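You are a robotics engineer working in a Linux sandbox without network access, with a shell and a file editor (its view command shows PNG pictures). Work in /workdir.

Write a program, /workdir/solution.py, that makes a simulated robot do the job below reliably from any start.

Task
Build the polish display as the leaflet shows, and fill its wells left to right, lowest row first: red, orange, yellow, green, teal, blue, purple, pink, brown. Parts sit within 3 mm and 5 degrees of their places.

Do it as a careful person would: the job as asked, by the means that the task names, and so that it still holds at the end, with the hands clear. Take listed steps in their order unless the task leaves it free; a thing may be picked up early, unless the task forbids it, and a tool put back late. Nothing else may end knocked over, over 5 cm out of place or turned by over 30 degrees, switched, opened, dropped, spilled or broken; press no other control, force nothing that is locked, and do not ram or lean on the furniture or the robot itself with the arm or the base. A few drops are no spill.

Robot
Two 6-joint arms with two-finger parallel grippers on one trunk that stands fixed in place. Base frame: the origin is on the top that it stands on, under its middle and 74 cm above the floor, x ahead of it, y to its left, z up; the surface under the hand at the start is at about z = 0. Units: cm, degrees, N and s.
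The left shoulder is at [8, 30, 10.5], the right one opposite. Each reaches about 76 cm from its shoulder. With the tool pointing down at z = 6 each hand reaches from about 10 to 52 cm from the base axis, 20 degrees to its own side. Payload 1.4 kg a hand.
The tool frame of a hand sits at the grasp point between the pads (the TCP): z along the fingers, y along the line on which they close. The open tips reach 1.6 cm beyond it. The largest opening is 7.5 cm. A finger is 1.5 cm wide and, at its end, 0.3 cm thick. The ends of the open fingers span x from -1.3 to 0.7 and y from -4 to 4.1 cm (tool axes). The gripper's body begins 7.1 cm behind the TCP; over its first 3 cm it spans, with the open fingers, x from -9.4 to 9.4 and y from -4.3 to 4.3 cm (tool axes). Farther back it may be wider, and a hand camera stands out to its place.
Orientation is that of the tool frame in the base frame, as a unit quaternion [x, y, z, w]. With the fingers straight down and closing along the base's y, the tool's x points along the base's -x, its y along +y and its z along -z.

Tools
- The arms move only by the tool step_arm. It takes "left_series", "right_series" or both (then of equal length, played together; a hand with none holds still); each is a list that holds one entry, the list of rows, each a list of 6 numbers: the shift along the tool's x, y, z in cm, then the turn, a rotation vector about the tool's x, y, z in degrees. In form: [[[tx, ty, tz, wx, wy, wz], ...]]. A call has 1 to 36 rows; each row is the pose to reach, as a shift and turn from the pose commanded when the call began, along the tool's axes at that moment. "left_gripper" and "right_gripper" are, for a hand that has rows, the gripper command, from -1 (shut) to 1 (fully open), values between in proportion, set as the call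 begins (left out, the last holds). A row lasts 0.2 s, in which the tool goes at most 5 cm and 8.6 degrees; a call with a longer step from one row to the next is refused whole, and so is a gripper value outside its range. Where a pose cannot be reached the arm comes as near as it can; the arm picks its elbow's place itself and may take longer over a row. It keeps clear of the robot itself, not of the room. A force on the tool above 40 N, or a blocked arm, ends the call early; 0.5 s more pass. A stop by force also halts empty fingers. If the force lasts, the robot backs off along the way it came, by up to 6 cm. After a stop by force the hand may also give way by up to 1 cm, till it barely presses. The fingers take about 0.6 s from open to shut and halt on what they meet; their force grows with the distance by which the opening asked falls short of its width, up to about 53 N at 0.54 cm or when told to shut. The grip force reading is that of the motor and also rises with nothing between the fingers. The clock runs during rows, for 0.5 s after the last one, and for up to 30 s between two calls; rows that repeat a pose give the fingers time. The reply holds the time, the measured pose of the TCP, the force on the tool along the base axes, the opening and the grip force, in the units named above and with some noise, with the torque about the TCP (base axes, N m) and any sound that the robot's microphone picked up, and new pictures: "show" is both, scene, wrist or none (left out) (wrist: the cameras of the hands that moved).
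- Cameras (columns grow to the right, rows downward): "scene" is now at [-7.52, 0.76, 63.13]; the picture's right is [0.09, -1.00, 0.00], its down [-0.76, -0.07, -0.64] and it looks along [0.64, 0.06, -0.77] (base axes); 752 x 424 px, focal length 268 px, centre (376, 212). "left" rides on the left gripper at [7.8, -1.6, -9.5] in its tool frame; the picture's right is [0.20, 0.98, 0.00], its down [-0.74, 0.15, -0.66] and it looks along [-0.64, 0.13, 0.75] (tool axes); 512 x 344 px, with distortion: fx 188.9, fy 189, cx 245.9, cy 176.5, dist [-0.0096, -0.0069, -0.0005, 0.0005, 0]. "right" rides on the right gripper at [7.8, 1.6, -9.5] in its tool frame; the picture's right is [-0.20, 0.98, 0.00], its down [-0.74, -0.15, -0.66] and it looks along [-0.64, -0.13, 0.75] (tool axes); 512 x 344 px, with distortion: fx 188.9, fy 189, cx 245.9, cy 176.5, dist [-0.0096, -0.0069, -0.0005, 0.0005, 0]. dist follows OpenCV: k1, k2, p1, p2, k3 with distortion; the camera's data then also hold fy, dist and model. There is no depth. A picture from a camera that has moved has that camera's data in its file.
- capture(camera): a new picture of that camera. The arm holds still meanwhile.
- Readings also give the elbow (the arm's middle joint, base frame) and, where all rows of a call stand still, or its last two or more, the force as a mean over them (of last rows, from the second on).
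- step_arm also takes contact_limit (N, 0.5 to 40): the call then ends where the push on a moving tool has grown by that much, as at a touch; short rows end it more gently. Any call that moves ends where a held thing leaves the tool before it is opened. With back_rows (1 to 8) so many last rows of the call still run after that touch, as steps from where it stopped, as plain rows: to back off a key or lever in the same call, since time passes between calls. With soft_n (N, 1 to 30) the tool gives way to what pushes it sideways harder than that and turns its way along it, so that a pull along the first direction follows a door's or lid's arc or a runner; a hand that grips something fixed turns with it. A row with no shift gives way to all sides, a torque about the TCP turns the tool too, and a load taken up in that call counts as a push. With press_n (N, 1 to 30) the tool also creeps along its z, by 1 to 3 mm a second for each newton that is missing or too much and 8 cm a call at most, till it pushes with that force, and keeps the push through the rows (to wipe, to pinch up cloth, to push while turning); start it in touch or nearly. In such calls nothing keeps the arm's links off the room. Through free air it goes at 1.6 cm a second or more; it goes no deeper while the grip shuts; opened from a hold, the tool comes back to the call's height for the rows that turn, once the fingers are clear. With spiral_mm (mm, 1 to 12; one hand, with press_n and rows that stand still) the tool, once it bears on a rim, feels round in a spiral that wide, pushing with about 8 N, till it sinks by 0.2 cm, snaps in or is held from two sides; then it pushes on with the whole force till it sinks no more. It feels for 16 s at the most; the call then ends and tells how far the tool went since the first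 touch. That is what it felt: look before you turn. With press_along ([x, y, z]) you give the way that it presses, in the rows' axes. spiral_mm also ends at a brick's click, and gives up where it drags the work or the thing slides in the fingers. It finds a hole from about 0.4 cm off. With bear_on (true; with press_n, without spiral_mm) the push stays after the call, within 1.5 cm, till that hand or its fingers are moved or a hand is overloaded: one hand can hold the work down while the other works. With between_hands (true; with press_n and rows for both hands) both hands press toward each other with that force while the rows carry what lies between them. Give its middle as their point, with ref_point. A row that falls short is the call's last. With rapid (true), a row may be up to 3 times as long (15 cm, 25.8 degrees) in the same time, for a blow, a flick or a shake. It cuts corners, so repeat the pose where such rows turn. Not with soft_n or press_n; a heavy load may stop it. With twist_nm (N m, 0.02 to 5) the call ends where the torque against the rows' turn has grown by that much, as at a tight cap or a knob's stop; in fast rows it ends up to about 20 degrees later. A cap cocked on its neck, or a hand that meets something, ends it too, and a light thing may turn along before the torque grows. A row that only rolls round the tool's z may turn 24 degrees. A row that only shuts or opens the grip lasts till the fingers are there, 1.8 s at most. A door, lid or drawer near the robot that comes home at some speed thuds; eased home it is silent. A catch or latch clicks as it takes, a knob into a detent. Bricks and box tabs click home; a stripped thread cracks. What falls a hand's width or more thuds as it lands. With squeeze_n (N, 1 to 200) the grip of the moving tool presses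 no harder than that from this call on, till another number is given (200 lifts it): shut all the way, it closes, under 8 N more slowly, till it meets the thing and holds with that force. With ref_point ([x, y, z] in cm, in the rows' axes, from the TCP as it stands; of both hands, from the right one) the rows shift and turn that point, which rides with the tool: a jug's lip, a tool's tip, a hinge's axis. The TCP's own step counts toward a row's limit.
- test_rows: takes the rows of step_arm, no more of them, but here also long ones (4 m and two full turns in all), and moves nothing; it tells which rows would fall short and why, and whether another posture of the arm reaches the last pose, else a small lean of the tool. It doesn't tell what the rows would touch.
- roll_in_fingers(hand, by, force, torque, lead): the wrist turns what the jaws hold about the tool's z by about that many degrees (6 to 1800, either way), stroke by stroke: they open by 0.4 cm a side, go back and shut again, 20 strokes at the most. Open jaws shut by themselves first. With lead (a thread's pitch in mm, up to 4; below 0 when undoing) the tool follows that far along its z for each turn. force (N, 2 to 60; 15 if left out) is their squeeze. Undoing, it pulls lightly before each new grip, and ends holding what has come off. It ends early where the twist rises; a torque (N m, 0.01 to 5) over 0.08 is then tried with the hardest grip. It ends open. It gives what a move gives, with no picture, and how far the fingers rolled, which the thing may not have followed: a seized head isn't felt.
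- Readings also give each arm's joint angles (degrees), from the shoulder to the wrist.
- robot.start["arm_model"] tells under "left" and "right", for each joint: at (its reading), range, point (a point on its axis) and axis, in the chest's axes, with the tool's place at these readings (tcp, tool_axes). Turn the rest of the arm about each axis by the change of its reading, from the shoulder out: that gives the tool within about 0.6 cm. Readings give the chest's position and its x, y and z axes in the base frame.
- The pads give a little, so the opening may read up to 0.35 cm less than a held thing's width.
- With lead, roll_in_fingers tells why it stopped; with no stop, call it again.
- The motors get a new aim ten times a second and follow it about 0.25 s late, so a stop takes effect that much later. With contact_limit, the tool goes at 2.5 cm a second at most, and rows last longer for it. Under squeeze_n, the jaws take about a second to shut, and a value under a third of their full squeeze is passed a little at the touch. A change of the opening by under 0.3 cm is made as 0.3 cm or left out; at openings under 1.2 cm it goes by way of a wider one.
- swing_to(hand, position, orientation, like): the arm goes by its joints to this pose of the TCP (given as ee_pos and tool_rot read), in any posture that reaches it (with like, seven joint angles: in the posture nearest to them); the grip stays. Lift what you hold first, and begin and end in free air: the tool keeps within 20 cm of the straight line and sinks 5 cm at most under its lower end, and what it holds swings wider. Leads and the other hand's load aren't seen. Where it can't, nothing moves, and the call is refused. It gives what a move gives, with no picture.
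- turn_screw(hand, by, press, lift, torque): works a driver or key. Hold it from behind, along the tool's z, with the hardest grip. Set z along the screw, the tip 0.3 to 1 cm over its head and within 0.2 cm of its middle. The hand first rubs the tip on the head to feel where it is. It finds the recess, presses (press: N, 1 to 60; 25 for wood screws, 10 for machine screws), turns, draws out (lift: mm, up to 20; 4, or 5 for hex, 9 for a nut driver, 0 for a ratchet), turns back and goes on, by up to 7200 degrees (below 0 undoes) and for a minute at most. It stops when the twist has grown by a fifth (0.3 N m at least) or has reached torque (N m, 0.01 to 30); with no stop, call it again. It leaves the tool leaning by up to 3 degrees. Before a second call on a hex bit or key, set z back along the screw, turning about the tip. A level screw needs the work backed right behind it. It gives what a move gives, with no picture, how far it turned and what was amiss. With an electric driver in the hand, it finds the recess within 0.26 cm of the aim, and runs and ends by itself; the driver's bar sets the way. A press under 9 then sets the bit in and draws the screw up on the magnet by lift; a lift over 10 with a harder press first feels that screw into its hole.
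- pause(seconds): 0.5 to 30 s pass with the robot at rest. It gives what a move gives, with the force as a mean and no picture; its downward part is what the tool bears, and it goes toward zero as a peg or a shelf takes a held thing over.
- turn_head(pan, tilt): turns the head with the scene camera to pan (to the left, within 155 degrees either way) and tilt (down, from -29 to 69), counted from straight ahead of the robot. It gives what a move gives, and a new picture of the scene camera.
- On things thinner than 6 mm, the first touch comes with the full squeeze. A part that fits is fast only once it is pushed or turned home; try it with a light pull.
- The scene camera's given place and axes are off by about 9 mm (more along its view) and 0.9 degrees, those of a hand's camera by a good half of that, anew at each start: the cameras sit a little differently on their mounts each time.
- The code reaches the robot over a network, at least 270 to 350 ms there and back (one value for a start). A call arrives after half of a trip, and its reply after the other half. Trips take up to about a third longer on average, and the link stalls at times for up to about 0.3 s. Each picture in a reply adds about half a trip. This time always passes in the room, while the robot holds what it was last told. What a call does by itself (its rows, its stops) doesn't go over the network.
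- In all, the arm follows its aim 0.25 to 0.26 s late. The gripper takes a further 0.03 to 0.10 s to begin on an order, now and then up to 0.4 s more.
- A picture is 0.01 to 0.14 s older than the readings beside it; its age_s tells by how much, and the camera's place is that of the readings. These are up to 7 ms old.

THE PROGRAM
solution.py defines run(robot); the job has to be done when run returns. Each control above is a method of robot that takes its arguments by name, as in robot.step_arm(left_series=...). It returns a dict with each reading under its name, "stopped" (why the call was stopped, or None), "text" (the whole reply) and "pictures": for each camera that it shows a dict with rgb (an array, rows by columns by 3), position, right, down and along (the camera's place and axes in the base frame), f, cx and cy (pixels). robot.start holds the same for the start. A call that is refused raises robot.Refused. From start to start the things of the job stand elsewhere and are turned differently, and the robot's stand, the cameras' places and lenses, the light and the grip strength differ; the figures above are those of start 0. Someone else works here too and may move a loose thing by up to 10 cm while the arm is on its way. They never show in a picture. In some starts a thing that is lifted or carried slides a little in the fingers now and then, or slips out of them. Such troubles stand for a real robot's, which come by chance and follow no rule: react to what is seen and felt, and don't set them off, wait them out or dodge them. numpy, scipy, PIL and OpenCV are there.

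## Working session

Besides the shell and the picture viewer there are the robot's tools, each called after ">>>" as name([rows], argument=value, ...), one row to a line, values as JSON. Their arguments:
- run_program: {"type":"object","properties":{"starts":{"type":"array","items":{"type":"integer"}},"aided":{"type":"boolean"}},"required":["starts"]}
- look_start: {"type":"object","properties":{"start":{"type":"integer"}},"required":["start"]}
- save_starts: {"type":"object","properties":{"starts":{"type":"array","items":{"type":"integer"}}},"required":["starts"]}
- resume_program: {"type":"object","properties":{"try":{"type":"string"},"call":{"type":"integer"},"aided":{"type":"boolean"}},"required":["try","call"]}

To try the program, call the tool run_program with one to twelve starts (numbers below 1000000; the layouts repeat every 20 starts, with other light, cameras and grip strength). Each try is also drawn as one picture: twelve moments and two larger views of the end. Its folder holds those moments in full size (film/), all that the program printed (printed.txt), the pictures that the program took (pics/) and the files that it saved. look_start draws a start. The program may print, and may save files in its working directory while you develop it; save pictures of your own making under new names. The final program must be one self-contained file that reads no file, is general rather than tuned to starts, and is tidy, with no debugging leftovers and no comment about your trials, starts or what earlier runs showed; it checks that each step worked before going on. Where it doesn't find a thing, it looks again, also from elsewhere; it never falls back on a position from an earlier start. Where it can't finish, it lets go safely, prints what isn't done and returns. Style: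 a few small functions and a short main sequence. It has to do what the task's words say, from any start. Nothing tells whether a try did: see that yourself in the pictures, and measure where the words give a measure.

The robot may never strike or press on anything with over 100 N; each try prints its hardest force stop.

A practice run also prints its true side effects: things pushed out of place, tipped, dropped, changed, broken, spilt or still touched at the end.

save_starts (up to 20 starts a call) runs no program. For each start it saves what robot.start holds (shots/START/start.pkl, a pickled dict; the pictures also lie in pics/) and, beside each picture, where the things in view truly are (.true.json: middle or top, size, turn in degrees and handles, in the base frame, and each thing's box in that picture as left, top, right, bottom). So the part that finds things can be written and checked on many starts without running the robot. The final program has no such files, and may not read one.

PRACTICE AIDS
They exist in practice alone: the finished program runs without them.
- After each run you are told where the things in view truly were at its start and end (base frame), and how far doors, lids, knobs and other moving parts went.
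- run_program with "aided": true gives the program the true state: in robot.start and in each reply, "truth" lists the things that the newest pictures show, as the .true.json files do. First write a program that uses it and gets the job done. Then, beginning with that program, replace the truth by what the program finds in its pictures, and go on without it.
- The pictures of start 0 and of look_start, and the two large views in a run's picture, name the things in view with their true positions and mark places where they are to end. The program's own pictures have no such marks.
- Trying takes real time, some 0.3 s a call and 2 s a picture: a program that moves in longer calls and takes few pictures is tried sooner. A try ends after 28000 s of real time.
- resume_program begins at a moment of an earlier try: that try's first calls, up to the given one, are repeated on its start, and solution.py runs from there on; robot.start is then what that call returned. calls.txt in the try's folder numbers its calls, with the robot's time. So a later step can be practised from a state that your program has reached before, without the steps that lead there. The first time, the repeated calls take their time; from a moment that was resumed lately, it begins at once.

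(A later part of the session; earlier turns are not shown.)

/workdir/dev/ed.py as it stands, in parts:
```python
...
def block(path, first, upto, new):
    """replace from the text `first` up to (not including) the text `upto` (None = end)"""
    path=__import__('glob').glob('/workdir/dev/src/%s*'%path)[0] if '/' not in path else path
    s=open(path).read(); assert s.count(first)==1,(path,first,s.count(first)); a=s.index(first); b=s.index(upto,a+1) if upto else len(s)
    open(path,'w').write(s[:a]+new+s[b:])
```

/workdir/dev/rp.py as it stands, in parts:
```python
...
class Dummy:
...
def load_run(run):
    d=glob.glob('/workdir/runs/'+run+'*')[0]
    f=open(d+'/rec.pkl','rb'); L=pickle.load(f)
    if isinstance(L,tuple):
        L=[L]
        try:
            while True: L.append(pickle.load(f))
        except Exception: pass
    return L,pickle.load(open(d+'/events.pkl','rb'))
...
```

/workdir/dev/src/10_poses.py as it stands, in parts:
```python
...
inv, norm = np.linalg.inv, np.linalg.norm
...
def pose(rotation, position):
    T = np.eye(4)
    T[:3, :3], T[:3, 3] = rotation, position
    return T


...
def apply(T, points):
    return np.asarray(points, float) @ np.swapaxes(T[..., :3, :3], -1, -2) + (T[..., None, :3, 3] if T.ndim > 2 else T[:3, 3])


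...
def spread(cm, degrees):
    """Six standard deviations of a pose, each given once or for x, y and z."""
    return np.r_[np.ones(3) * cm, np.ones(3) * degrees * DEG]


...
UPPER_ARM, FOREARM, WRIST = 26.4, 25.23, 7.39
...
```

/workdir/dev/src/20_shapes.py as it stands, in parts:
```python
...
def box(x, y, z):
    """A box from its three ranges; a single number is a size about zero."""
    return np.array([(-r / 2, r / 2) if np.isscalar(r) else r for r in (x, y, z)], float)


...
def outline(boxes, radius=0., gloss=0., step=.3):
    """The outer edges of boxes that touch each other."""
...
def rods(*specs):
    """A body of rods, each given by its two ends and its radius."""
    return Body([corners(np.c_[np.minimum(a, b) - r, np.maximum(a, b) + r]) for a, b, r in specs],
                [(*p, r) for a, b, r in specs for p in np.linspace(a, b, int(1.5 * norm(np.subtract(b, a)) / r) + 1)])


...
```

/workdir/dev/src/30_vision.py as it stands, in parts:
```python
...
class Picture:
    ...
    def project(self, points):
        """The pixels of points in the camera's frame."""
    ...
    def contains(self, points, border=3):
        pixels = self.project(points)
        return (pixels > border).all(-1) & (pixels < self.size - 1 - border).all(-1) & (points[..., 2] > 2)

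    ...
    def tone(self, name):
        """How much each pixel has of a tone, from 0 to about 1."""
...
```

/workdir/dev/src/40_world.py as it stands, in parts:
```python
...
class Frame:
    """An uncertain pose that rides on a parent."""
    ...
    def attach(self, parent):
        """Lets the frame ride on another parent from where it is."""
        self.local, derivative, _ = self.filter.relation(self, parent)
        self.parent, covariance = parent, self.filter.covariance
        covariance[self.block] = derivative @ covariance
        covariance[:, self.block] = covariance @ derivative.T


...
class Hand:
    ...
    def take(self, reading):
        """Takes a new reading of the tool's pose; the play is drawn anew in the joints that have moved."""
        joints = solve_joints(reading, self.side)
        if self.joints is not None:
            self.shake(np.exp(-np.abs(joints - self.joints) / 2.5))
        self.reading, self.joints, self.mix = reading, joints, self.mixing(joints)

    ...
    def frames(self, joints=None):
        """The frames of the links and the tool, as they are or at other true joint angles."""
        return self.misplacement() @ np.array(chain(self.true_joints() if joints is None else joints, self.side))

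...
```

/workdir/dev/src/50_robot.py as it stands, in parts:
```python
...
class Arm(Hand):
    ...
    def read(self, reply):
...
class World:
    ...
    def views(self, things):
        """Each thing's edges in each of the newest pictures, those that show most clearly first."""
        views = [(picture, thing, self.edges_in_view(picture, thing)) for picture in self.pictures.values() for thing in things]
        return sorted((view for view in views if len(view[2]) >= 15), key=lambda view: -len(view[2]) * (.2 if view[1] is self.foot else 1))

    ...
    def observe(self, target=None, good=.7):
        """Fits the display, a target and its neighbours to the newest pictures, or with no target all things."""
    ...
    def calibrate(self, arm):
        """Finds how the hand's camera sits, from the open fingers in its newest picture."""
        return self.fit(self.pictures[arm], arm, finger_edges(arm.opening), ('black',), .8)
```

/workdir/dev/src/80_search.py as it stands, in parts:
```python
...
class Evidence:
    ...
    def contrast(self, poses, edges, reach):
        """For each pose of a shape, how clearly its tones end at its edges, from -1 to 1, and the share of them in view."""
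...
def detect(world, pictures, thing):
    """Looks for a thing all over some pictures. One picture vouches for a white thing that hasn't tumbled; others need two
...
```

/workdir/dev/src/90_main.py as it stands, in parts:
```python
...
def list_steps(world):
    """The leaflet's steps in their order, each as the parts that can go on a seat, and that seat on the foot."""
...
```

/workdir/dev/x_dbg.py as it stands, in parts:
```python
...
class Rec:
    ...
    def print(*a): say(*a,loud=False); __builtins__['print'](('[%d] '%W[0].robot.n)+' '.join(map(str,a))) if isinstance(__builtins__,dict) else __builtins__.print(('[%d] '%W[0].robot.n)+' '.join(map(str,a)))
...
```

View /workdir/pics/a.png

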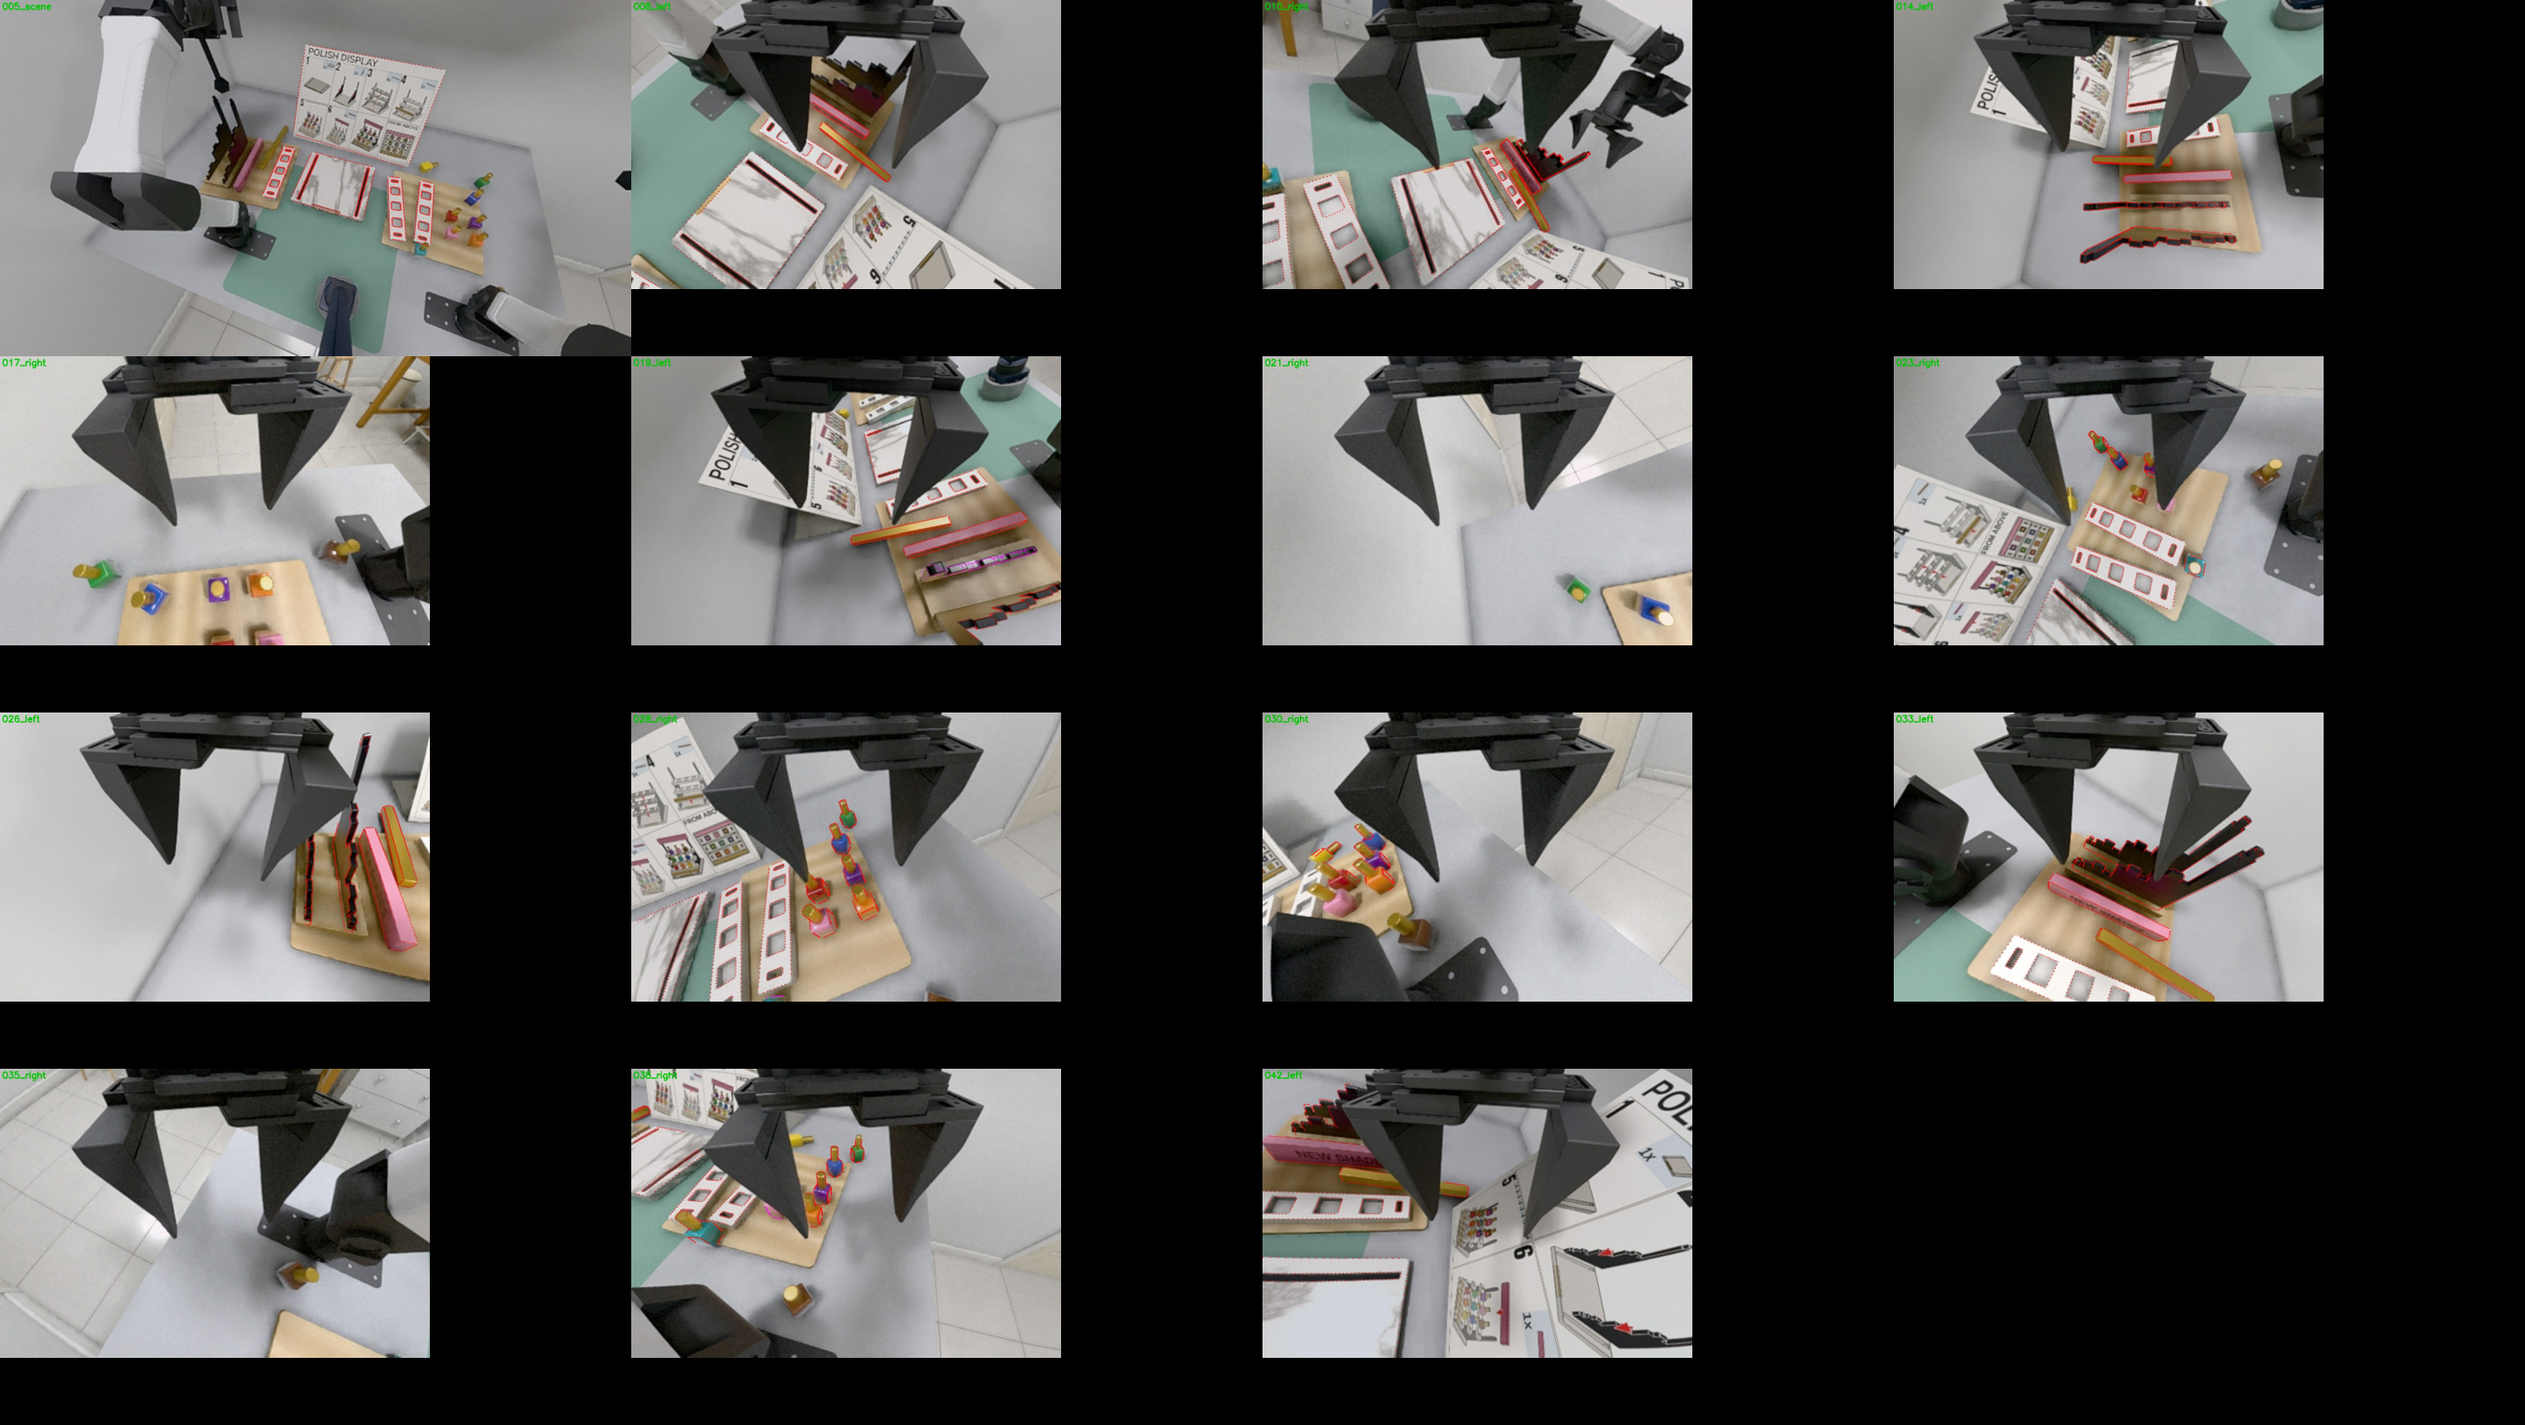

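```bash
cd /workdir && cat dev/src/30_vision.py; cat dev/t60.py
```

```text
# ---------------------------------------------------------------- pictures

# The hues, saturations and values between which a colour fades in and, where four are given, out again.
STRONG, LIT = (.3, .65), (15, 50)
TONES = {'red': ((-14, -4, 6, 24), (.5, .85), (60, 110)), 'orange': ((10, 22, 28, 35), (.5, .85), (75, 130)),
         'yellow': ((44, 48.5, 55, 70), (.45, .8), (70, 130)), 'green': ((50, 100, 130, 150), STRONG, LIT),
         'teal': ((155, 175, 192, 210), STRONG, LIT), 'blue': ((200, 218, 236, 262), STRONG, LIT),
         'purple': ((245, 268, 290, 330), STRONG, LIT), 'pink': ((-45, -30, -16, 22), (.1, .33), (70, 165)),
         'brown': ((5, 16, 27, 37), STRONG, (15, 40, 95, 130)), 'gold': ((37, 43, 48, 54), (.4, .8), (30, 80)),
         'rose': ((-40, -26, -6, 24), (.15, .4), LIT)}


def ramp(value, middle, width):
    return np.clip((value - middle) / width + .5, 0, 1)


def sample(image, pixels):
    """The image's values at an array of pixels; outside it, those at its border."""
    flat = pixels.reshape(-1, 2).astype(np.float32)
    rows = np.resize(flat, (len(flat) // 1024 + 1, 1024, 2))
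    values = cv2.remap(image, rows, None, cv2.INTER_LINEAR, borderMode=cv2.BORDER_REPLICATE).reshape(-1, *image.shape[2:])
    return values[:len(flat)].reshape(pixels.shape[:-1] + image.shape[2:])


class Picture:
    def __init__(self, data, camera, robot):
        self.camera, self.solids = camera, robot @ camera.pose()
        self.focal, self.centre = np.array([data['f'], data.get('fy', data['f'])]), np.array([data['cx'], data['cy']])
        self.distortion = np.array(data.get('dist', np.zeros(5)), float)
        rgb = data['rgb'].astype(np.float32)
        self.size = np.array(rgb.shape[1::-1])
        plain = rgb[(rgb.min(2) > .72 * rgb.max(2)) & (rgb.min(2) > 60)]
        cast = np.median(plain / plain.mean(1, keepdims=True), 0) if len(plain) > 500 else 1
        self.rgb = (rgb / cast * 200 / np.percentile(rgb.mean(2), 97)).astype(np.float32)
        self.glare = .93 * 255 * 200 / np.percentile(rgb.mean(2), 97)
        self.hsv = cv2.cvtColor(self.rgb, cv2.COLOR_RGB2HSV)

    def robot(self):
        """The solids of the arms as they stood for this picture."""
        return self.solids @ inv(self.camera.pose())

    def project(self, points):
        """The pixels of points in the camera's frame."""
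        x, y = np.moveaxis(points[..., :2] / np.maximum(points[..., 2:], .5), -1, 0)
        k1, k2, p1, p2, k3 = self.distortion
        r = np.minimum(x * x + y * y, 3.5)
        scale = 1 + r * (k1 + r * (k2 + r * k3))
        bent = x * scale + 2 * p1 * x * y + p2 * (r + 2 * x * x), y * scale + p1 * (r + 2 * y * y) + 2 * p2 * x * y
        return np.stack(bent, -1) * self.focal + self.centre

    def rays(self, pixels):
        flat = cv2.undistortPoints(((pixels - self.centre) / self.focal).reshape(-1, 1, 2), np.eye(3), self.distortion)
        return np.c_[flat[:, 0], np.ones(len(flat))]

    def contains(self, points, border=3):
        pixels = self.project(points)
        return (pixels > border).all(-1) & (pixels < self.size - 1 - border).all(-1) & (points[..., 2] > 2)

    @lru_cache(60)
    def tone(self, name):
        """How much each pixel has of a tone, from 0 to about 1."""
        if name == 'white':
            return self.rgb.min(2) / 160
        if name == 'black':
            return 1 - self.rgb[..., 1] / 130
        hue, saturation, value = np.moveaxis(self.hsv, 2, 0)
        first = TONES[name][0][0]
        amount = np.prod([np.interp(channel, knots, (0, 1, 1, 0)[:len(knots)])
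                          for channel, knots in zip(((hue - first) % 360 + first, saturation, value), TONES[name])], axis=0)
        # Glossy faces mirror their surroundings and lose their hue, but most stay more vivid than those.
        vivid = ramp(saturation, .65, .6) * ramp(value, 45, 40) * (name not in ('pink', 'rose'))
        amount = amount + .4 * (1 - amount) * vivid
        if name == 'gold':
            amount = np.maximum(amount, ramp(self.rgb[..., 1], self.glare, 30))
        return amount.astype(np.float32)

    @lru_cache(30)
    def slopes(self, name, blur):
        """The gradient of a tone, or with no name of the colours, scaled so that a step of 1 gives about 1."""
        image = cv2.GaussianBlur(self.tone(name) if name else self.rgb / 200, (0, 0), blur)
        return [cv2.Sobel(image, -1, *d) * np.float32(np.hypot(blur, .8) * .31) for d in ((1, 0), (0, 1))]

    def slope(self, name, blur, pixels, normals):
        du, dv = (sample(image, pixels) for image in self.slopes(name, blur))
        return du * normals[..., 0] + dv * normals[..., 1] if name else du * normals[..., :1] + dv * normals[..., 1:]


def hidden(eye, points, solids):
    """Which points lie in or behind convex solids, given by their planes."""
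    at_eye = solids[..., :3] @ eye + solids[..., 3]
    rate = (solids[..., :3] @ (points - eye).T).astype(np.float32)
    with np.errstate(divide='ignore', invalid='ignore'):
        crossing = -at_eye[..., None].astype(np.float32) / rate
    enter = np.where(rate < 0, crossing, 0).max(1)
    leave = np.where(rate >= 0, crossing, 1).min(1)
    return ((np.maximum(enter, 0) < np.minimum(leave, 1))).any(0)


def grown(solids, margin):
    return solids - (0, 0, 0, margin)


def seen_edges(shape, eye):
    """The edge points of a shape that show from the eye: place, direction, way toward more of the tone, tone index,
    and how surely they show. A glossy face seen at a grazing angle may or may not keep its tone, so both its edges count."""
    e = shape.edges
    place, along, face1, face2, radius, is_rim = e[:, :3], e[:, 3:6], e[:, 6:9], e[:, 9:12], e[:, 12:13], e[:, 14] > 0
    view = unit(eye - place)
    facing = np.array([(face * view).sum(1) for face in (face1, face2)])
    (least, most), mirrors, unclear = np.sort(facing, 0), .12 * (e[:, 15] > 0), .4 * (e[:, 15] > 0)
    out = unit(np.cross(along, view))
    out *= np.sign((out * (face1 + face2)).sum(1))[:, None]
    out[is_rim] = face2[is_rim]
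    place = place + radius * out
    shows = np.where(is_rim, facing[0] > .15, (least < 0) & (most > mirrors) | (least < unclear) & (most > unclear))
    shows &= np.abs((along * view).sum(1)) < .97
    shows[shows] = ~hidden(eye, place[shows] + .03 * out[shows], grown(shape.planes, -.05 - .2 * (shape is BOTTLE)))
    return np.c_[place, along, -out, e[:, 13], np.where(is_rim | (least < mirrors) & (most > unclear), 1, .3)][shows]


SWELL = .04


class EdgeFit:
    """Fits the pose of a shape before a camera to one picture, from a guess and its covariance."""

    def __init__(self, picture, edges, tones, guess, covariance):
        self.picture, self.tones, self.guess, self.covariance = picture, tones, guess, covariance
        pixels = picture.project(apply(guess, edges[:, :3]))
        self.edges = edges[np.unique(np.c_[pixels // 2.5, edges[:, 6:9].round()], axis=0, return_index=True)[1]]

    def lay(self, step):
        """The edges' pixels, their normals and the pixels' derivatives by a further step."""
        T, project, places = self.guess @ to_pose(step), self.picture.project, self.edges[:, :3]
        points = apply(T, places)
        pixels = project(points)
        by_shift = np.stack([(project(points + .01 * d) - pixels) * 100 for d in T[:3, :3].T], -1)
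        along, inward = (np.einsum('nij,nj->ni', by_shift, self.edges[:, k:k + 3]) for k in (3, 6))
        normals = unit(along[:, ::-1] * (1, -1))
        normals *= np.sign((normals * inward).sum(1))[:, None]
        return pixels, normals, np.concatenate([by_shift, np.cross(places[:, None], by_shift)], -1)

    def tone_slope(self, blur, pixels, normals):
        slope = np.zeros(pixels.shape[:-1], np.float32)
        for index, tone in enumerate(self.tones):
            these = self.edges[:, 9] == index
            if these.any():
                slope[these] = self.picture.slope(tone, blur, pixels[these], normals[these, None])
        return slope

    def offsets(self, pixels, normals, reach):
        """How far along each normal the picture's edge lies, and how clear it is (0 to 1)."""
        d = np.arange(-reach - 1, reach + 1.1, .5)
        line = pixels[:, None] + d[:, None] * normals[:, None]
        slope = self.tone_slope(.7, line, normals)
        strength = slope if self.tones[0] in ('white', 'black') else norm(self.picture.slope(None, .7, line, normals[:, None]), axis=-1)
        before, peak, after = strength[:, :-4], strength[:, 2:-2], strength[:, 4:]
        is_peak = (peak >= strength[:, 1:-3]) & (peak > strength[:, 3:-1])
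        clear = np.minimum(slope[:, 2:-2], peak * 2) * is_peak
        pick = np.arange(len(pixels)), (clear * np.exp(-.5 * (d[2:-2] / reach) ** 2)).argmax(1)
        fine = .5 * (before - after)[pick] / np.minimum((before - 2 * peak + after)[pick], -1e-6)
        return d[2:-2][pick[1]] + np.clip(fine, -.5, .5), ramp(clear[pick], .11, .14)

    def settle(self, step):
        """From a first step: the share of the edges found, and the fit's information matrix and vector."""
        prior, trust = inv(self.covariance + np.eye(6) * 1e-12), self.edges[:, 10] ** 2
        # Blur and gloss make a thing look a little larger or smaller than it is.
        swell = np.hypot(.25, SWELL * self.picture.focal[0] / norm(apply(self.guess, self.edges[:, :3].mean(0))))
        for reach in (3.5, 2.5, 2, 1.5):
            pixels, normals, derivative = self.lay(step)
            offset, clear = self.offsets(pixels, normals, reach)
            rows = np.einsum('ni,nij->nj', normals, derivative)
            target, common = offset + rows @ step, 0
            for _ in range(3):
                weight = clear * trust / (1 + ((target - rows @ step - common) / (.4 * reach)) ** 2) ** 2 / .6 ** 2
                total, pull = weight.sum() + 8 / swell ** 2, weight @ rows
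                information = rows.T @ (rows * weight[:, None]) - np.outer(pull, pull) / total
                vector = rows.T @ (weight * target) - pull * (weight @ target) / total
                step = np.linalg.solve(information + prior, vector)
                common = weight @ (target - rows @ step) / total
        found = (clear > .2) & (np.abs(target - rows @ step - common) < 1)
        share = found.sum() / np.maximum(found, self.edges[:, 10]).sum() - .3 * step @ prior @ step / len(found)
        # Neighbouring points err alike, so many of them tell little more than a few dozen.
        worth = 1 / (1 + len(found) / 40)
        return share, information * worth, vector * worth

    def best(self):
        return max((self.settle(step) for step in likely_steps([self], self.covariance)), key=lambda fit: fit[0])


def likely_steps(fits, covariance):
    """The few steps of a frame that best suit all its fits, found by drawing from its covariance and closing in."""
    root = np.linalg.cholesky(covariance + np.eye(6) * 1e-12)
    layouts = [(fit, pixels, normals, derivative @ root) for fit in fits for pixels, normals, derivative in [fit.lay(np.zeros(6))]]
    doubt = max(np.sqrt((moves ** 2).sum((1, 2)).mean()) for *_, moves in layouts)
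    if doubt < 1.2:
        return [np.zeros(6)]
    draws = RANDOM.normal(size=(int(min(2500, 150 * doubt)), 6)) * 1.2
    for blur in (3, 2, 1.2)[int(doubt < 5):]:
        clear = sum(np.tanh(5 * fit.tone_slope(blur, pixels[:, None] + np.swapaxes(moves @ draws.T, 1, 2), normals)).sum(0)
                    for fit, pixels, normals, moves in layouts)
        best = draws[np.argsort(.3 * (draws ** 2).sum(1) - clear)[:25]]
        draws = np.vstack([best, best[RANDOM.integers(25, size=500)] + RANDOM.normal(size=(500, 6)) * min(.5, .8 * blur / doubt)])
    return [root @ draw for draw in best[[0, 2, 8]]]


# t60.py RUN:CALL ... : replays the search that begins after CALL
exec(open('/workdir/dev/rp.py').read())
_lp=likeliest_pose; V=[None]
def likeliest_pose(world,views,thing,aslant):
    r=_lp(world,views,thing,aslant); V[0]=views
    if r[1] is not None:
        T=r[1]; print('    ',int(aslant),'%.2f'%r[0],apply(T,thing.shape.middle).round(1),T[2,:3].round(2),'clear',np.array([v.contrast(T[None],thing.shape.marks,.4)[0][0] for v in views]),
          'wells',np.array([v.contrast(T[None],WELL_RIMS,.3)[0][0] for v in views]) if thing.kind is SHELVES else '')
    return r
def redo(run,first):
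    for w,n,t,r in replay(run,first-1,first): pass
    L,EV=load_run(run); last=min(e[1] for e in EV if e[0]=='snap' and e[1]>first); pics=[]
    for n in range(first+1,last+1):
        r=L[n][2]; w.take(r); w.truth=r.get('truth') or w.truth
        if not r['pictures']: continue
        w.observe(); p=list(w.pictures.values())[0]; p.camera=Frame(p.camera,np.eye(4),spread(0,0)); p.camera.attach(w.ground); pics.append(p)
        for th in w.things:
            if not th.found:
                detect(w,pics[:2]+pics[2:][-4:],th); t=true_of(w,th) if th.found else None
                print('  ',n,th.name,th.found,t and (t['centre'],t['tilt'],(th.middle()-t['centre']).round(1),round(np.degrees(np.arccos(th.pose()[2,2])))))
    return w
for a in sys.argv[1:]: print(a); run,n=a.split(':'); redo(run,int(n))
```

```bash
cd /workdir && du -sh runs; ls runs/*/rec.pkl | tr '\n' ' ' | sed 's/runs\///g; s/\/rec.pkl//g'; df -h . | tail -1; cat > dev/t64.py <<'E'
# t64.py RUN colour : replays the survey and shows the evidence for one bottle
exec(open('/workdir/dev/rp.py').read())
run,colour=sys.argv[1:3]
L,EV=load_run(run); last=min(e[1] for e in EV if e[0]=='snap'); w=World(Dummy(L[0][2])); list_steps(w); w.truth=L[0][2]['truth']
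for a in w.arms: w.calibrate(a)
w.surveying=True; pics=[]; me=[t for t in w.things if t.name.startswith(colour)][0]; tiles=[]
TR=[t for r in L[:last+1] for t in (r[2].get('truth') or []) if colour in t['name'] and 'gel' in t['name']][0]; print(TR)
_lp=likeliest_pose
def likeliest_pose(world,views,thing,aslant):
    r=_lp(world,views,thing,aslant)
    if thing is me and r[1] is not None:
        T=r[1]; print('    %.2f'%r[0],apply(T,thing.shape.middle).round(1),T[2,2].round(1),'clear',np.array([v.contrast(T[None],thing.shape.marks,.4)[0][0] for v in views]),'in view',np.array([v.contrast(T[None],thing.shape.marks,.4)[1][0] for v in views]))
        v=views[-1]; p=v.picture; c=apply(v.to_camera,np.array(TR['centre']))
        if p.contains(c,20):
            x,y=p.project(c).astype(int); cut=lambda im:cv2.resize(np.pad(im,((40,40),(40,40))+((0,0),)*(im.ndim-2))[y:y+80,x:x+80],None,fx=3,fy=3,interpolation=cv2.INTER_NEAREST)
            g=lambda im:np.repeat((np.nan_to_num(im)*255)[...,None],3,2)
            tiles.append(np.vstack([cut(np.clip(p.rgb[...,::-1],0,255)),cut(g(p.tone(colour))),cut(g(v.images[0]))]).astype(np.uint8))
            cb=p.project(apply(v.to_camera,np.array(TR['centre'])-(0,0,1.5))).astype(int); print('      hsv',np.percentile(p.hsv[cb[1]-4:cb[1]+5,cb[0]-4:cb[0]+5].reshape(-1,3),(20,50,80),0).T.round(2).tolist())
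    return r
for n in range(1,last+1):
    r=L[n][2]; w.take(r); w.truth=r.get('truth') or w.truth
    if not r['pictures']: continue
    w.observe(); p=list(w.pictures.values())[0]; p.camera=Frame(p.camera,np.eye(4),spread(0,0)); p.camera.attach(w.ground); pics.append(p); new=[]
    for th in w.things:
        if not th.found:
            detect(w,pics[:2]+pics[2:][-4:],th)
            if th.found: new.append(th.name)
    print(n,new)
if tiles: cv2.imwrite('/workdir/pics/a.png',np.hstack(tiles))
E
timeout 550 python3 dev/t64.py 047_start66 brown
```

```text
7.9G	runs
019_start0 019_start1 019_start2 019_start3 020_start2 021_start2 022_start10 022_start2 023_start0 024_start0 024_start1 025_start0 025_start1 025_start2 025_start3 026_start4 026_start7 026_start8 026_start9 028_start9 029_start9 030_start9 031_start9 032_start9 033_start9 034_start9 035_start9 036_start9 037_start9 038_start7 039_start13 039_start14 039_start16 039_start18 040_start20 040_start21 040_start23 040_start25 041_start26 041_start30 041_start31 041_start32 042_start26 042_start30 042_start35 042_start37 043_start26 043_start30 043_start35 043_start37 047_start46 047_start6 047_start66 /dev/vda        252G  9.4G   72G  12% /
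{'name': 'square brown gel bottle', 'centre': [13.4, -33.6, 3.2], 'size': [2.6, 2.6, 6.4], 'yaw': -124.0, 'tilt': 0, 'foot_top_z': [0.0, 6.4]}
    0.41 [ 31.  -23.    3.7] 1.0 clear [0.82] in view [0.99]
      hsv [[30.66, 44.7, 310.89], [0.01, 0.03, 0.24], [21.66, 99.97, 134.96]]
5 ['leaflet', 'foot', 'shelf', 'shelf', 'shelf']
    0.53 [ 31.  -24.    3.5] 1.0 clear [0.81 0.77] in view [0.99 0.99]
      hsv [[46.68, 206.43, 274.98], [0.01, 0.02, 0.11], [22.58, 93.05, 147.96]]
6 []
    0.53 [ 30.8 -24.1   3.7] 1.0 clear [0.81 0.77 0.  ] in view [0.99 0.99 0.  ]
8 ['rail', 'header']
    0.53 [ 30.6 -24.2   3.9] 1.0 clear [0.81 0.77 0.   0.  ] in view [0.99 0.99 0.   0.  ]
10 ['side panel']
    0.53 [ 30.8 -24.1   3.5] 1.0 clear [0.81 0.77 0.   0.   0.  ] in view [0.99 0.99 0.   0.   0.  ]
14 ['side panel']
    0.53 [ 30.9 -24.1   3.5] 1.0 clear [0.8  0.77 0.   0.   0.   0.  ] in view [0.99 0.99 0.   0.   0.   0.  ]
      hsv [[15.51, 20.56, 23.51], [0.14, 0.27, 0.5], [72.41, 75.16, 78.83]]
17 []
    0.53 [ 30.9 -24.    3.5] 1.0 clear [0.8  0.77 0.   0.   0.   0.  ] in view [0.99 0.99 0.   0.   0.   0.  ]
19 []
    0.53 [ 31.  -24.    3.4] 1.0 clear [0.81 0.77 0.   0.   0.   0.  ] in view [0.99 0.99 0.   0.   0.   0.  ]
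21 []
    0.51 [ 30.7 -24.6   3.5] 1.0 clear [0.77 0.76 0.01 0.   0.   0.51] in view [0.99 0.99 0.09 0.   0.   0.99]
      hsv [[19.84, 22.02, 25.23], [0.44, 0.59, 0.68], [66.57, 75.96, 97.3]]
23 ['orange bottle', 'green bottle', 'teal bottle', 'blue bottle', 'purple bottle']
    0.52 [ 30.8 -24.3   3.4] 1.0 clear [0.78 0.76 0.   0.   0.51 0.  ] in view [0.99 0.99 0.   0.   0.99 0.  ]
26 []
    0.34 [ 13.4 -33.2   2.9] 1.0 clear [0.   0.   0.   0.57 0.   0.11] in view [0.   0.   0.   0.84 0.   0.12]
28 ['red bottle', 'pink bottle']
    0.40 [ 13.4 -33.2   3.2] 1.0 clear [0.   0.   0.53 0.   0.11 0.21] in view [0.   0.   0.78 0.   0.11 0.22]
      hsv [[23.43, 26.27, 30.85], [0.59, 0.74, 0.87], [54.92, 62.76, 69.63]]
30 ['yellow bottle']
    0.29 [ 13.5 -33.5   3.1] 1.0 clear [0.   0.   0.   0.17 0.25 0.  ] in view [0.   0.   0.   0.17 0.26 0.  ]
33 []
    0.38 [ 13.3 -33.7   3.1] 1.0 clear [0.   0.   0.14 0.21 0.   0.38] in view [0.   0.   0.14 0.27 0.   0.47]
      hsv [[25.92, 29.11, 37.82], [0.68, 0.75, 0.85], [51.45, 55.33, 68.92]]
35 []
    0.39 [ 13.2 -33.7   3.2] 1.0 clear [0.   0.   0.2  0.   0.33 0.3 ] in view [0.   0.   0.27 0.   0.35 0.46]
      hsv [[29.44, 31.77, 33.78], [0.81, 0.88, 0.94], [64.55, 71.35, 80.69]]
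38 []
    0.36 [ 13.2 -33.7   3. ] 1.0 clear [0.  0.  0.  0.4 0.3 0. ] in view [0.   0.   0.   0.46 0.47 0.  ]
42 []
```

View /workdir/pics/a.png

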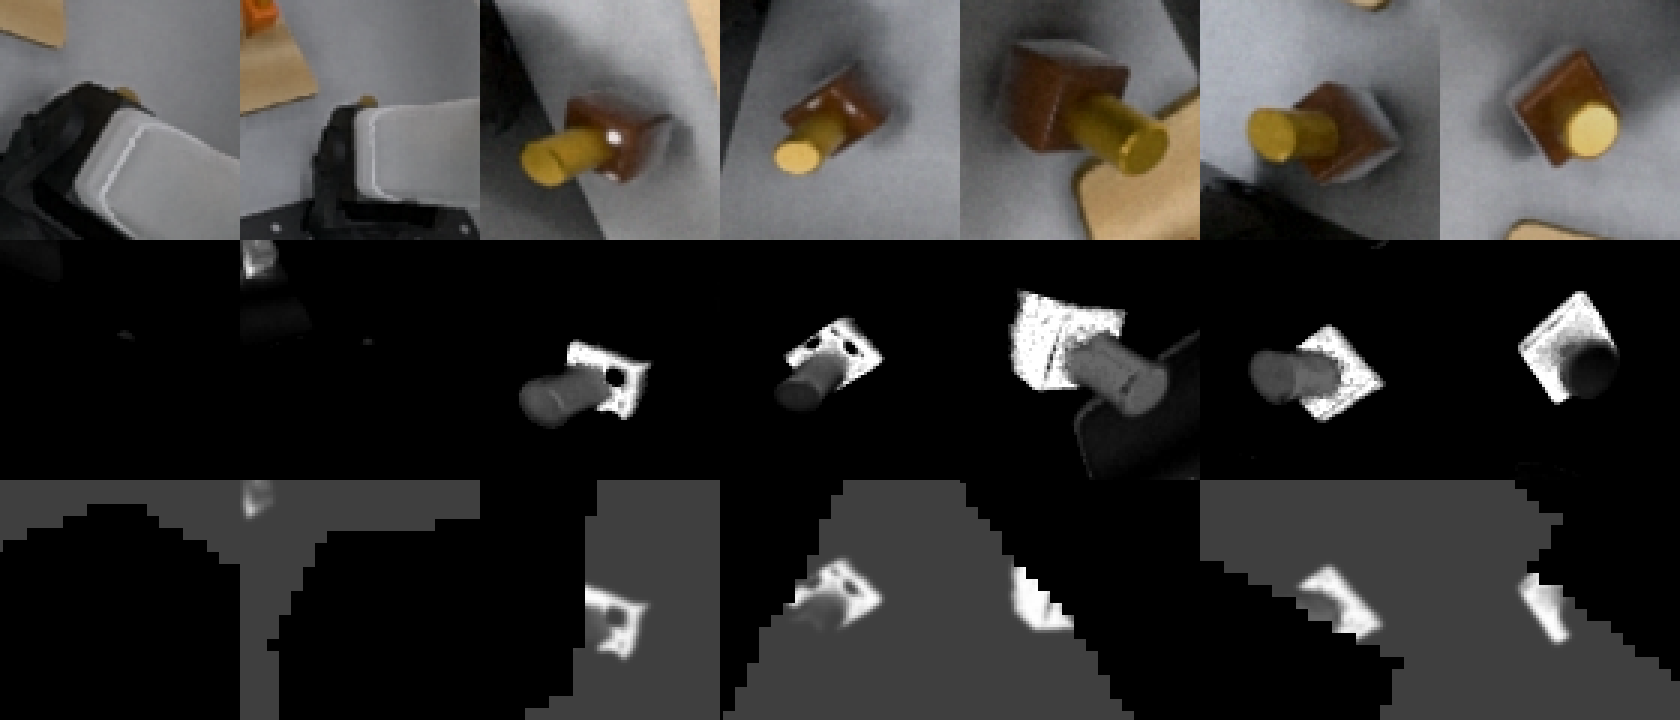

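```bash
cd /workdir && cat > dev/t65.py <<'E'
exec(open('/workdir/dev/rp.py').read())
L,EV=load_run('047_start66'); w=World(Dummy(L[0][2])); list_steps(w)
for a in w.arms: w.calibrate(a)
B={0:[box((-3.8,5),8.6,(-10.5,3.3))],1:[box(7,8.6,(-3,UPPER_ARM+3.5))]}
tiles=[]
for n in range(1,43):
    w.take(L[n][2])
    if n in (5,17,23,30,35,38,33,10):
        p=list(w.pictures.values())[0]; k=1.3 if n>5 else .95; im=cv2.resize((255*(np.clip(p.rgb[...,::-1],0,255)/255.)**.55).astype(np.uint8),None,fx=k,fy=k); C=inv(p.camera.pose())
        for a in w.arms:
            fr=a.frames()
            for j,bs in B.items():
                for b in bs:
                    e=outline([b],step=.25)[:,:3]; c=apply(C@fr[j],e); c=c[p.contains(c,0)]
                    for q in p.project(c): cv2.circle(im,tuple((q*k).astype(int).tolist()),0,(0,0,255) if j else (0,255,0),-1)
        t=np.zeros((448,720,3),np.uint8); t[:im.shape[0],:im.shape[1]]=im[:448,:720]; tiles.append(t)
cv2.imwrite('/workdir/pics/a.png',np.vstack([np.hstack(tiles[i:i+3]) for i in (0,3)]))
E
python3 dev/t65.py
```

```text
(no output)
```

View /workdir/pics/a.png

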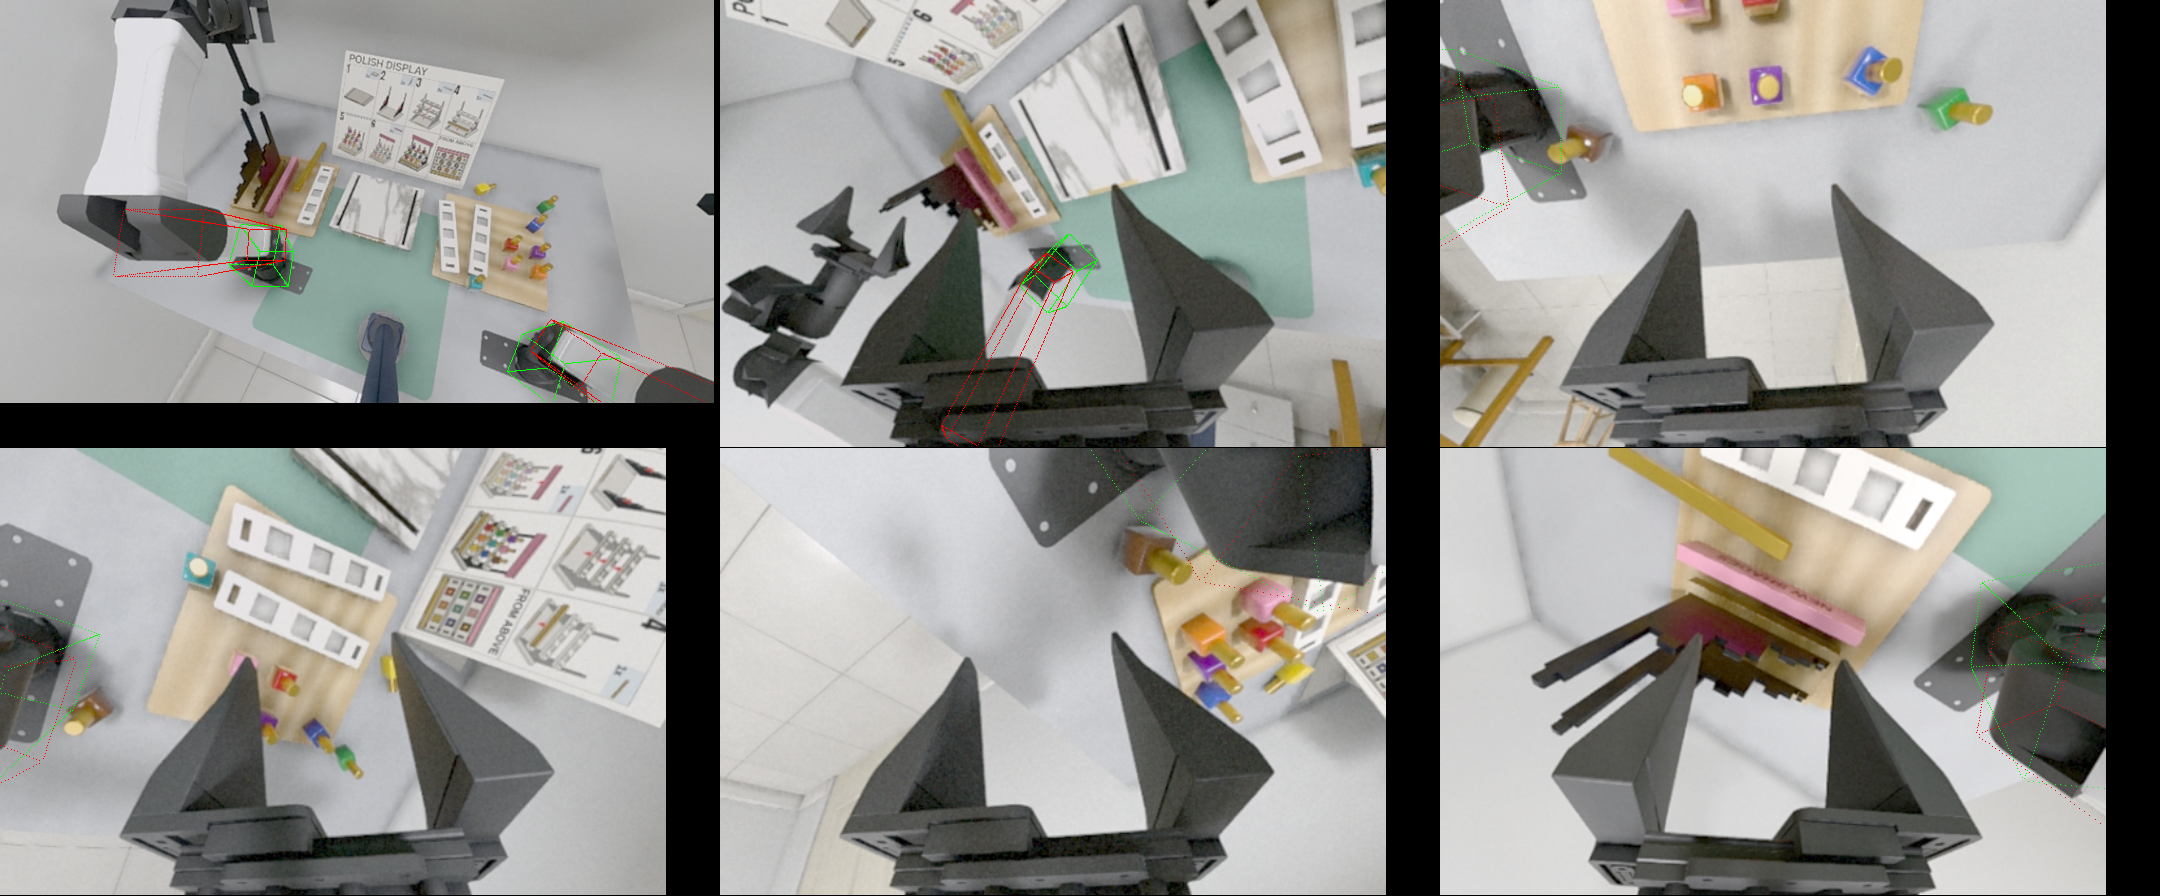

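```bash
cd /workdir && python3 - <<'E'
exec(open('dev/ed.py').read())
block('20',"LINK_BODIES = {","\n\n\n",'''LINK_BODIES = {0: rods(((0, 0, -7), (0, 0, -1), 4)), 1: rods(*(((0, y, 0), (0, y, UPPER_ARM), 3.6) for y in (-1.2, 1.2))),
               2: rods(((0, 0, .7), (FOREARM, 0, .7), 4.2)), 3: rods(((4, 0, -WRIST), (7, 0, -WRIST), 3.6)), 5: rods(((0, 0, 1), (0, 0, -5), 3.2))}''')
E
tail -c 420 dev/src/20_shapes.py; python3 dev/t63.py | cut -c1-120 | grep -v "he shoulder"
```

```text
7), 1.2)) for s in (1, -1)}
CAMERA_SOLIDS = (7, 8)  # their places among all solids of an arm
# The links, by the index of their frame in chain().
LINK_BODIES = {0: rods(((0, 0, -7), (0, 0, -1), 4)), 1: rods(*(((0, y, 0), (0, y, UPPER_ARM), 3.6) for y in (-1.2, 1.2))),
               2: rods(((0, 0, .7), (FOREARM, 0, .7), 4.2)), 3: rods(((4, 0, -WRIST), (7, 0, -WRIST), 3.6)), 5: rods(((0, 0, 1), (0, 0, -5), 3.2))}


Counter({('near', None): 130, ('brown', None): 103, ('body', None): 80, ('left', 'the arm would meet the other arm'): 78
brown FREE (tightest)
   ([(-1.42, 'cam', 1), (0.35, 'f+', 1)], [-3.0, -10.0, 34.0, -1.0, -3.0, 31.0], None)
   ([(-1.18, 'cam', 1), (0.64, 'f-', 1)], [-61.0, 11.0, 30.0, 2.0, 14.0, -11.0], None)
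   ([(-1.14, 'cam', 1), (0.09, 'f+', 1)], [15.0, 9.0, 32.0, 2.0, -11.0, 28.0], None)
   ([(-1.07, 'cam', 1), (-0.5, 'f+', 1)], [23.0, 6.0, 35.0, 1.0, -15.0, 27.0], None)
   ([(-0.97, 'cam', 1), (-0.15, 'f-', 1)], [-70.0, -5.0, 37.0, -2.0, 17.0, -11.0], None)
   ([(-0.96, 'cam', 1), (1.14, 'f-', 1)], [-50.0, 6.0, 30.0, 2.0, 8.0, -13.0], None)
brown BLOCKED (loosest)
near FREE (tightest)
   ([(-1.52, 'palm', 1), (0.22, 'palm', 0)], [28.0, -28.0, 53.0, -20.0, -24.0, 55.0], None)
   ([(-1.5, 'palm', 1), (-0.44, 'f-', 1)], [-80.0, -50.0, 47.0, -9.0, 13.0, -74.0], None)
   ([(-1.4, 'palm', 1), (-0.77, 'f+', 1)], [47.0, -37.0, 44.0, -4.0, -19.0, 54.0], None)
   ([(-1.37, 'cam', 1), (0.33, 'cam', 0)], [-9.0, 1.0, 30.0, 3.0, -28.0, -33.0], None)
   ([(-1.37, 'palm', 1), (-0.6, 'f+', 1)], [22.0, -22.0, 44.0, -4.0, -17.0, 55.0], None)
   ([(-1.36, 'cam', 1), (-0.29, 'palm', 1)], [36.0, 11.0, 37.0, 4.0, -31.0, 20.0], None)
near BLOCKED (loosest)
   ([(1.07, 'f-', 1), (1.36, 'palm', 1)], [-87.0, 11.0, 35.0, -3.0, 24.0, -22.0], "robot's body")
   ([(-0.12, 'palm', 1), (0.45, 'f+', 1)], [-64.0, -39.0, 47.0, -13.0, 55.0, 80.0], "robot's body")
   ([(-0.19, 'palm', 1), (-0.03, 'f+', 1)], [10.0, -33.0, 35.0, 10.0, -9.0, 101.0], "robot's body")
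   ([(-0.46, 'palm', 1), (0.13, 'f+', 1)], [7.0, -16.0, 38.0, 3.0, 5.0, 114.0], "robot's body")
   ([(-0.54, 'cam', 1), (0.92, 'cam', 0)], [21.0, -2.0, 32.0, -16.0, -32.0, 4.0], "robot's body")
   ([(-0.73, 'palm', 1), (-0.32, 'f-', 1)], [-27.0, -51.0, 42.0, -8.0, -3.0, -56.0], "robot's body")
body FREE (tightest)
   ([(-0.31, 'cam', 1), (2.36, 'f+', 1)], [50.0, -58.0, 22.0, 8.0, 4.0, 6.0], None)
   ([(-0.03, 'cam', 1), (2.17, 'f-', 1)], [-20.0, -24.0, 20.0, 9.0, 2.0, -18.0], None)
   ([(0.27, 'f+', 1), (1.05, 'f+', 0)], [-38.0, -46.0, 31.0, 3.0, 26.0, 64.0], None)
   ([(0.45, 'cam', 1), (2.97, 'f+', 1)], [23.0, -39.0, 24.0, 2.0, 4.0, 17.0], None)
   ([(0.5, 'f-', 1), (1.18, 'cam', 1)], [-59.0, -39.0, 35.0, -6.0, -16.0, -59.0], None)
   ([(0.67, 'cam', 1), (2.49, 'palm', 0)], [-61.0, -57.0, 44.0, -20.0, 61.0, 54.0], None)
body BLOCKED (loosest)
   ([(9.0, 'cam', 0), (9.0, 'cam', 1)], [-98.0, -12.0, 25.0, -73.0, 52.0, 24.0], "robot's body")
   ([(-0.38, 'cam', 1), (1.25, 'cam', 0)], [21.0, -41.0, 30.0, -13.0, -20.0, -21.0], "robot's body")
   ([(-0.58, 'cam', 1), (-0.18, 'cam', 0)], [1.0, -51.0, 38.0, -30.0, 1.0, 1.0], "robot's body")
   ([(-1.13, 'cam', 1), (1.27, 'cam', 0)], [-40.0, -58.0, 47.0, -40.0, 10.0, 13.0], "robot's body")
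   ([(-1.59, 'cam', 1), (1.08, 'f-', 1)], [-31.0, -41.0, 28.0, 1.0, -3.0, -17.0], "robot's body")
left FREE (tightest)
   ([(-1.21, 'palm', 1), (-0.11, 'f-', 1)], [-76.0, 57.0, -53.0, -54.0, -37.0, -24.0], None)
   ([(-0.61, 'palm', 1), (0.39, 'f-', 1)], [-76.0, 61.0, -61.0, -47.0, -37.0, -22.0], None)
   ([(-0.47, 'palm', 1), (-0.32, 'palm', 0)], [-76.0, 52.0, -40.0, -69.0, -29.0, -3.0], None)
   ([(-0.44, 'palm', 1), (0.25, 'palm', 0)], [-76.0, 56.0, -49.0, -58.0, -32.0, -13.0], None)
   ([(-0.19, 'cam', 1), (1.22, 'f+', 1)], [-72.0, 62.0, -54.0, -43.0, -35.0, 115.0], None)
   ([(-0.17, 'palm', 1), (0.73, 'palm', 0)], [-75.0, 58.0, -53.0, -55.0, -38.0, -18.0], None)
left BLOCKED (loosest)
   ([(0.95, 'palm', 1), (1.34, 'palm', 0)], [-77.0, 43.0, -24.0, -85.0, -3.0, 20.0], "robot's body")
   ([(-0.5, 'palm', 1), (-0.49, 'palm', 0)], [-78.0, 45.0, -25.0, -86.0, -9.0, 13.0], "robot's body")
   ([(-0.65, 'palm', 1), (-0.46, 'j5', 1)], [-80.0, 46.0, -32.0, -74.0, 0.0, 10.0], "robot's body")
   ([(-0.81, 'palm', 0), (-0.74, 'palm', 1)], [-77.0, 49.0, -33.0, -77.0, -24.0, 2.0], 'he other arm')
   ([(-1.07, 'palm', 1), (-0.61, 'palm', 0)], [-78.0, 57.0, -56.0, -50.0, -18.0, 1.0], 'he other arm')
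   ([(-1.08, 'palm', 0), (-1.02, 'palm', 1)], [-78.0, 46.0, -27.0, -84.0, -16.0, 4.0], 'he other arm')
```

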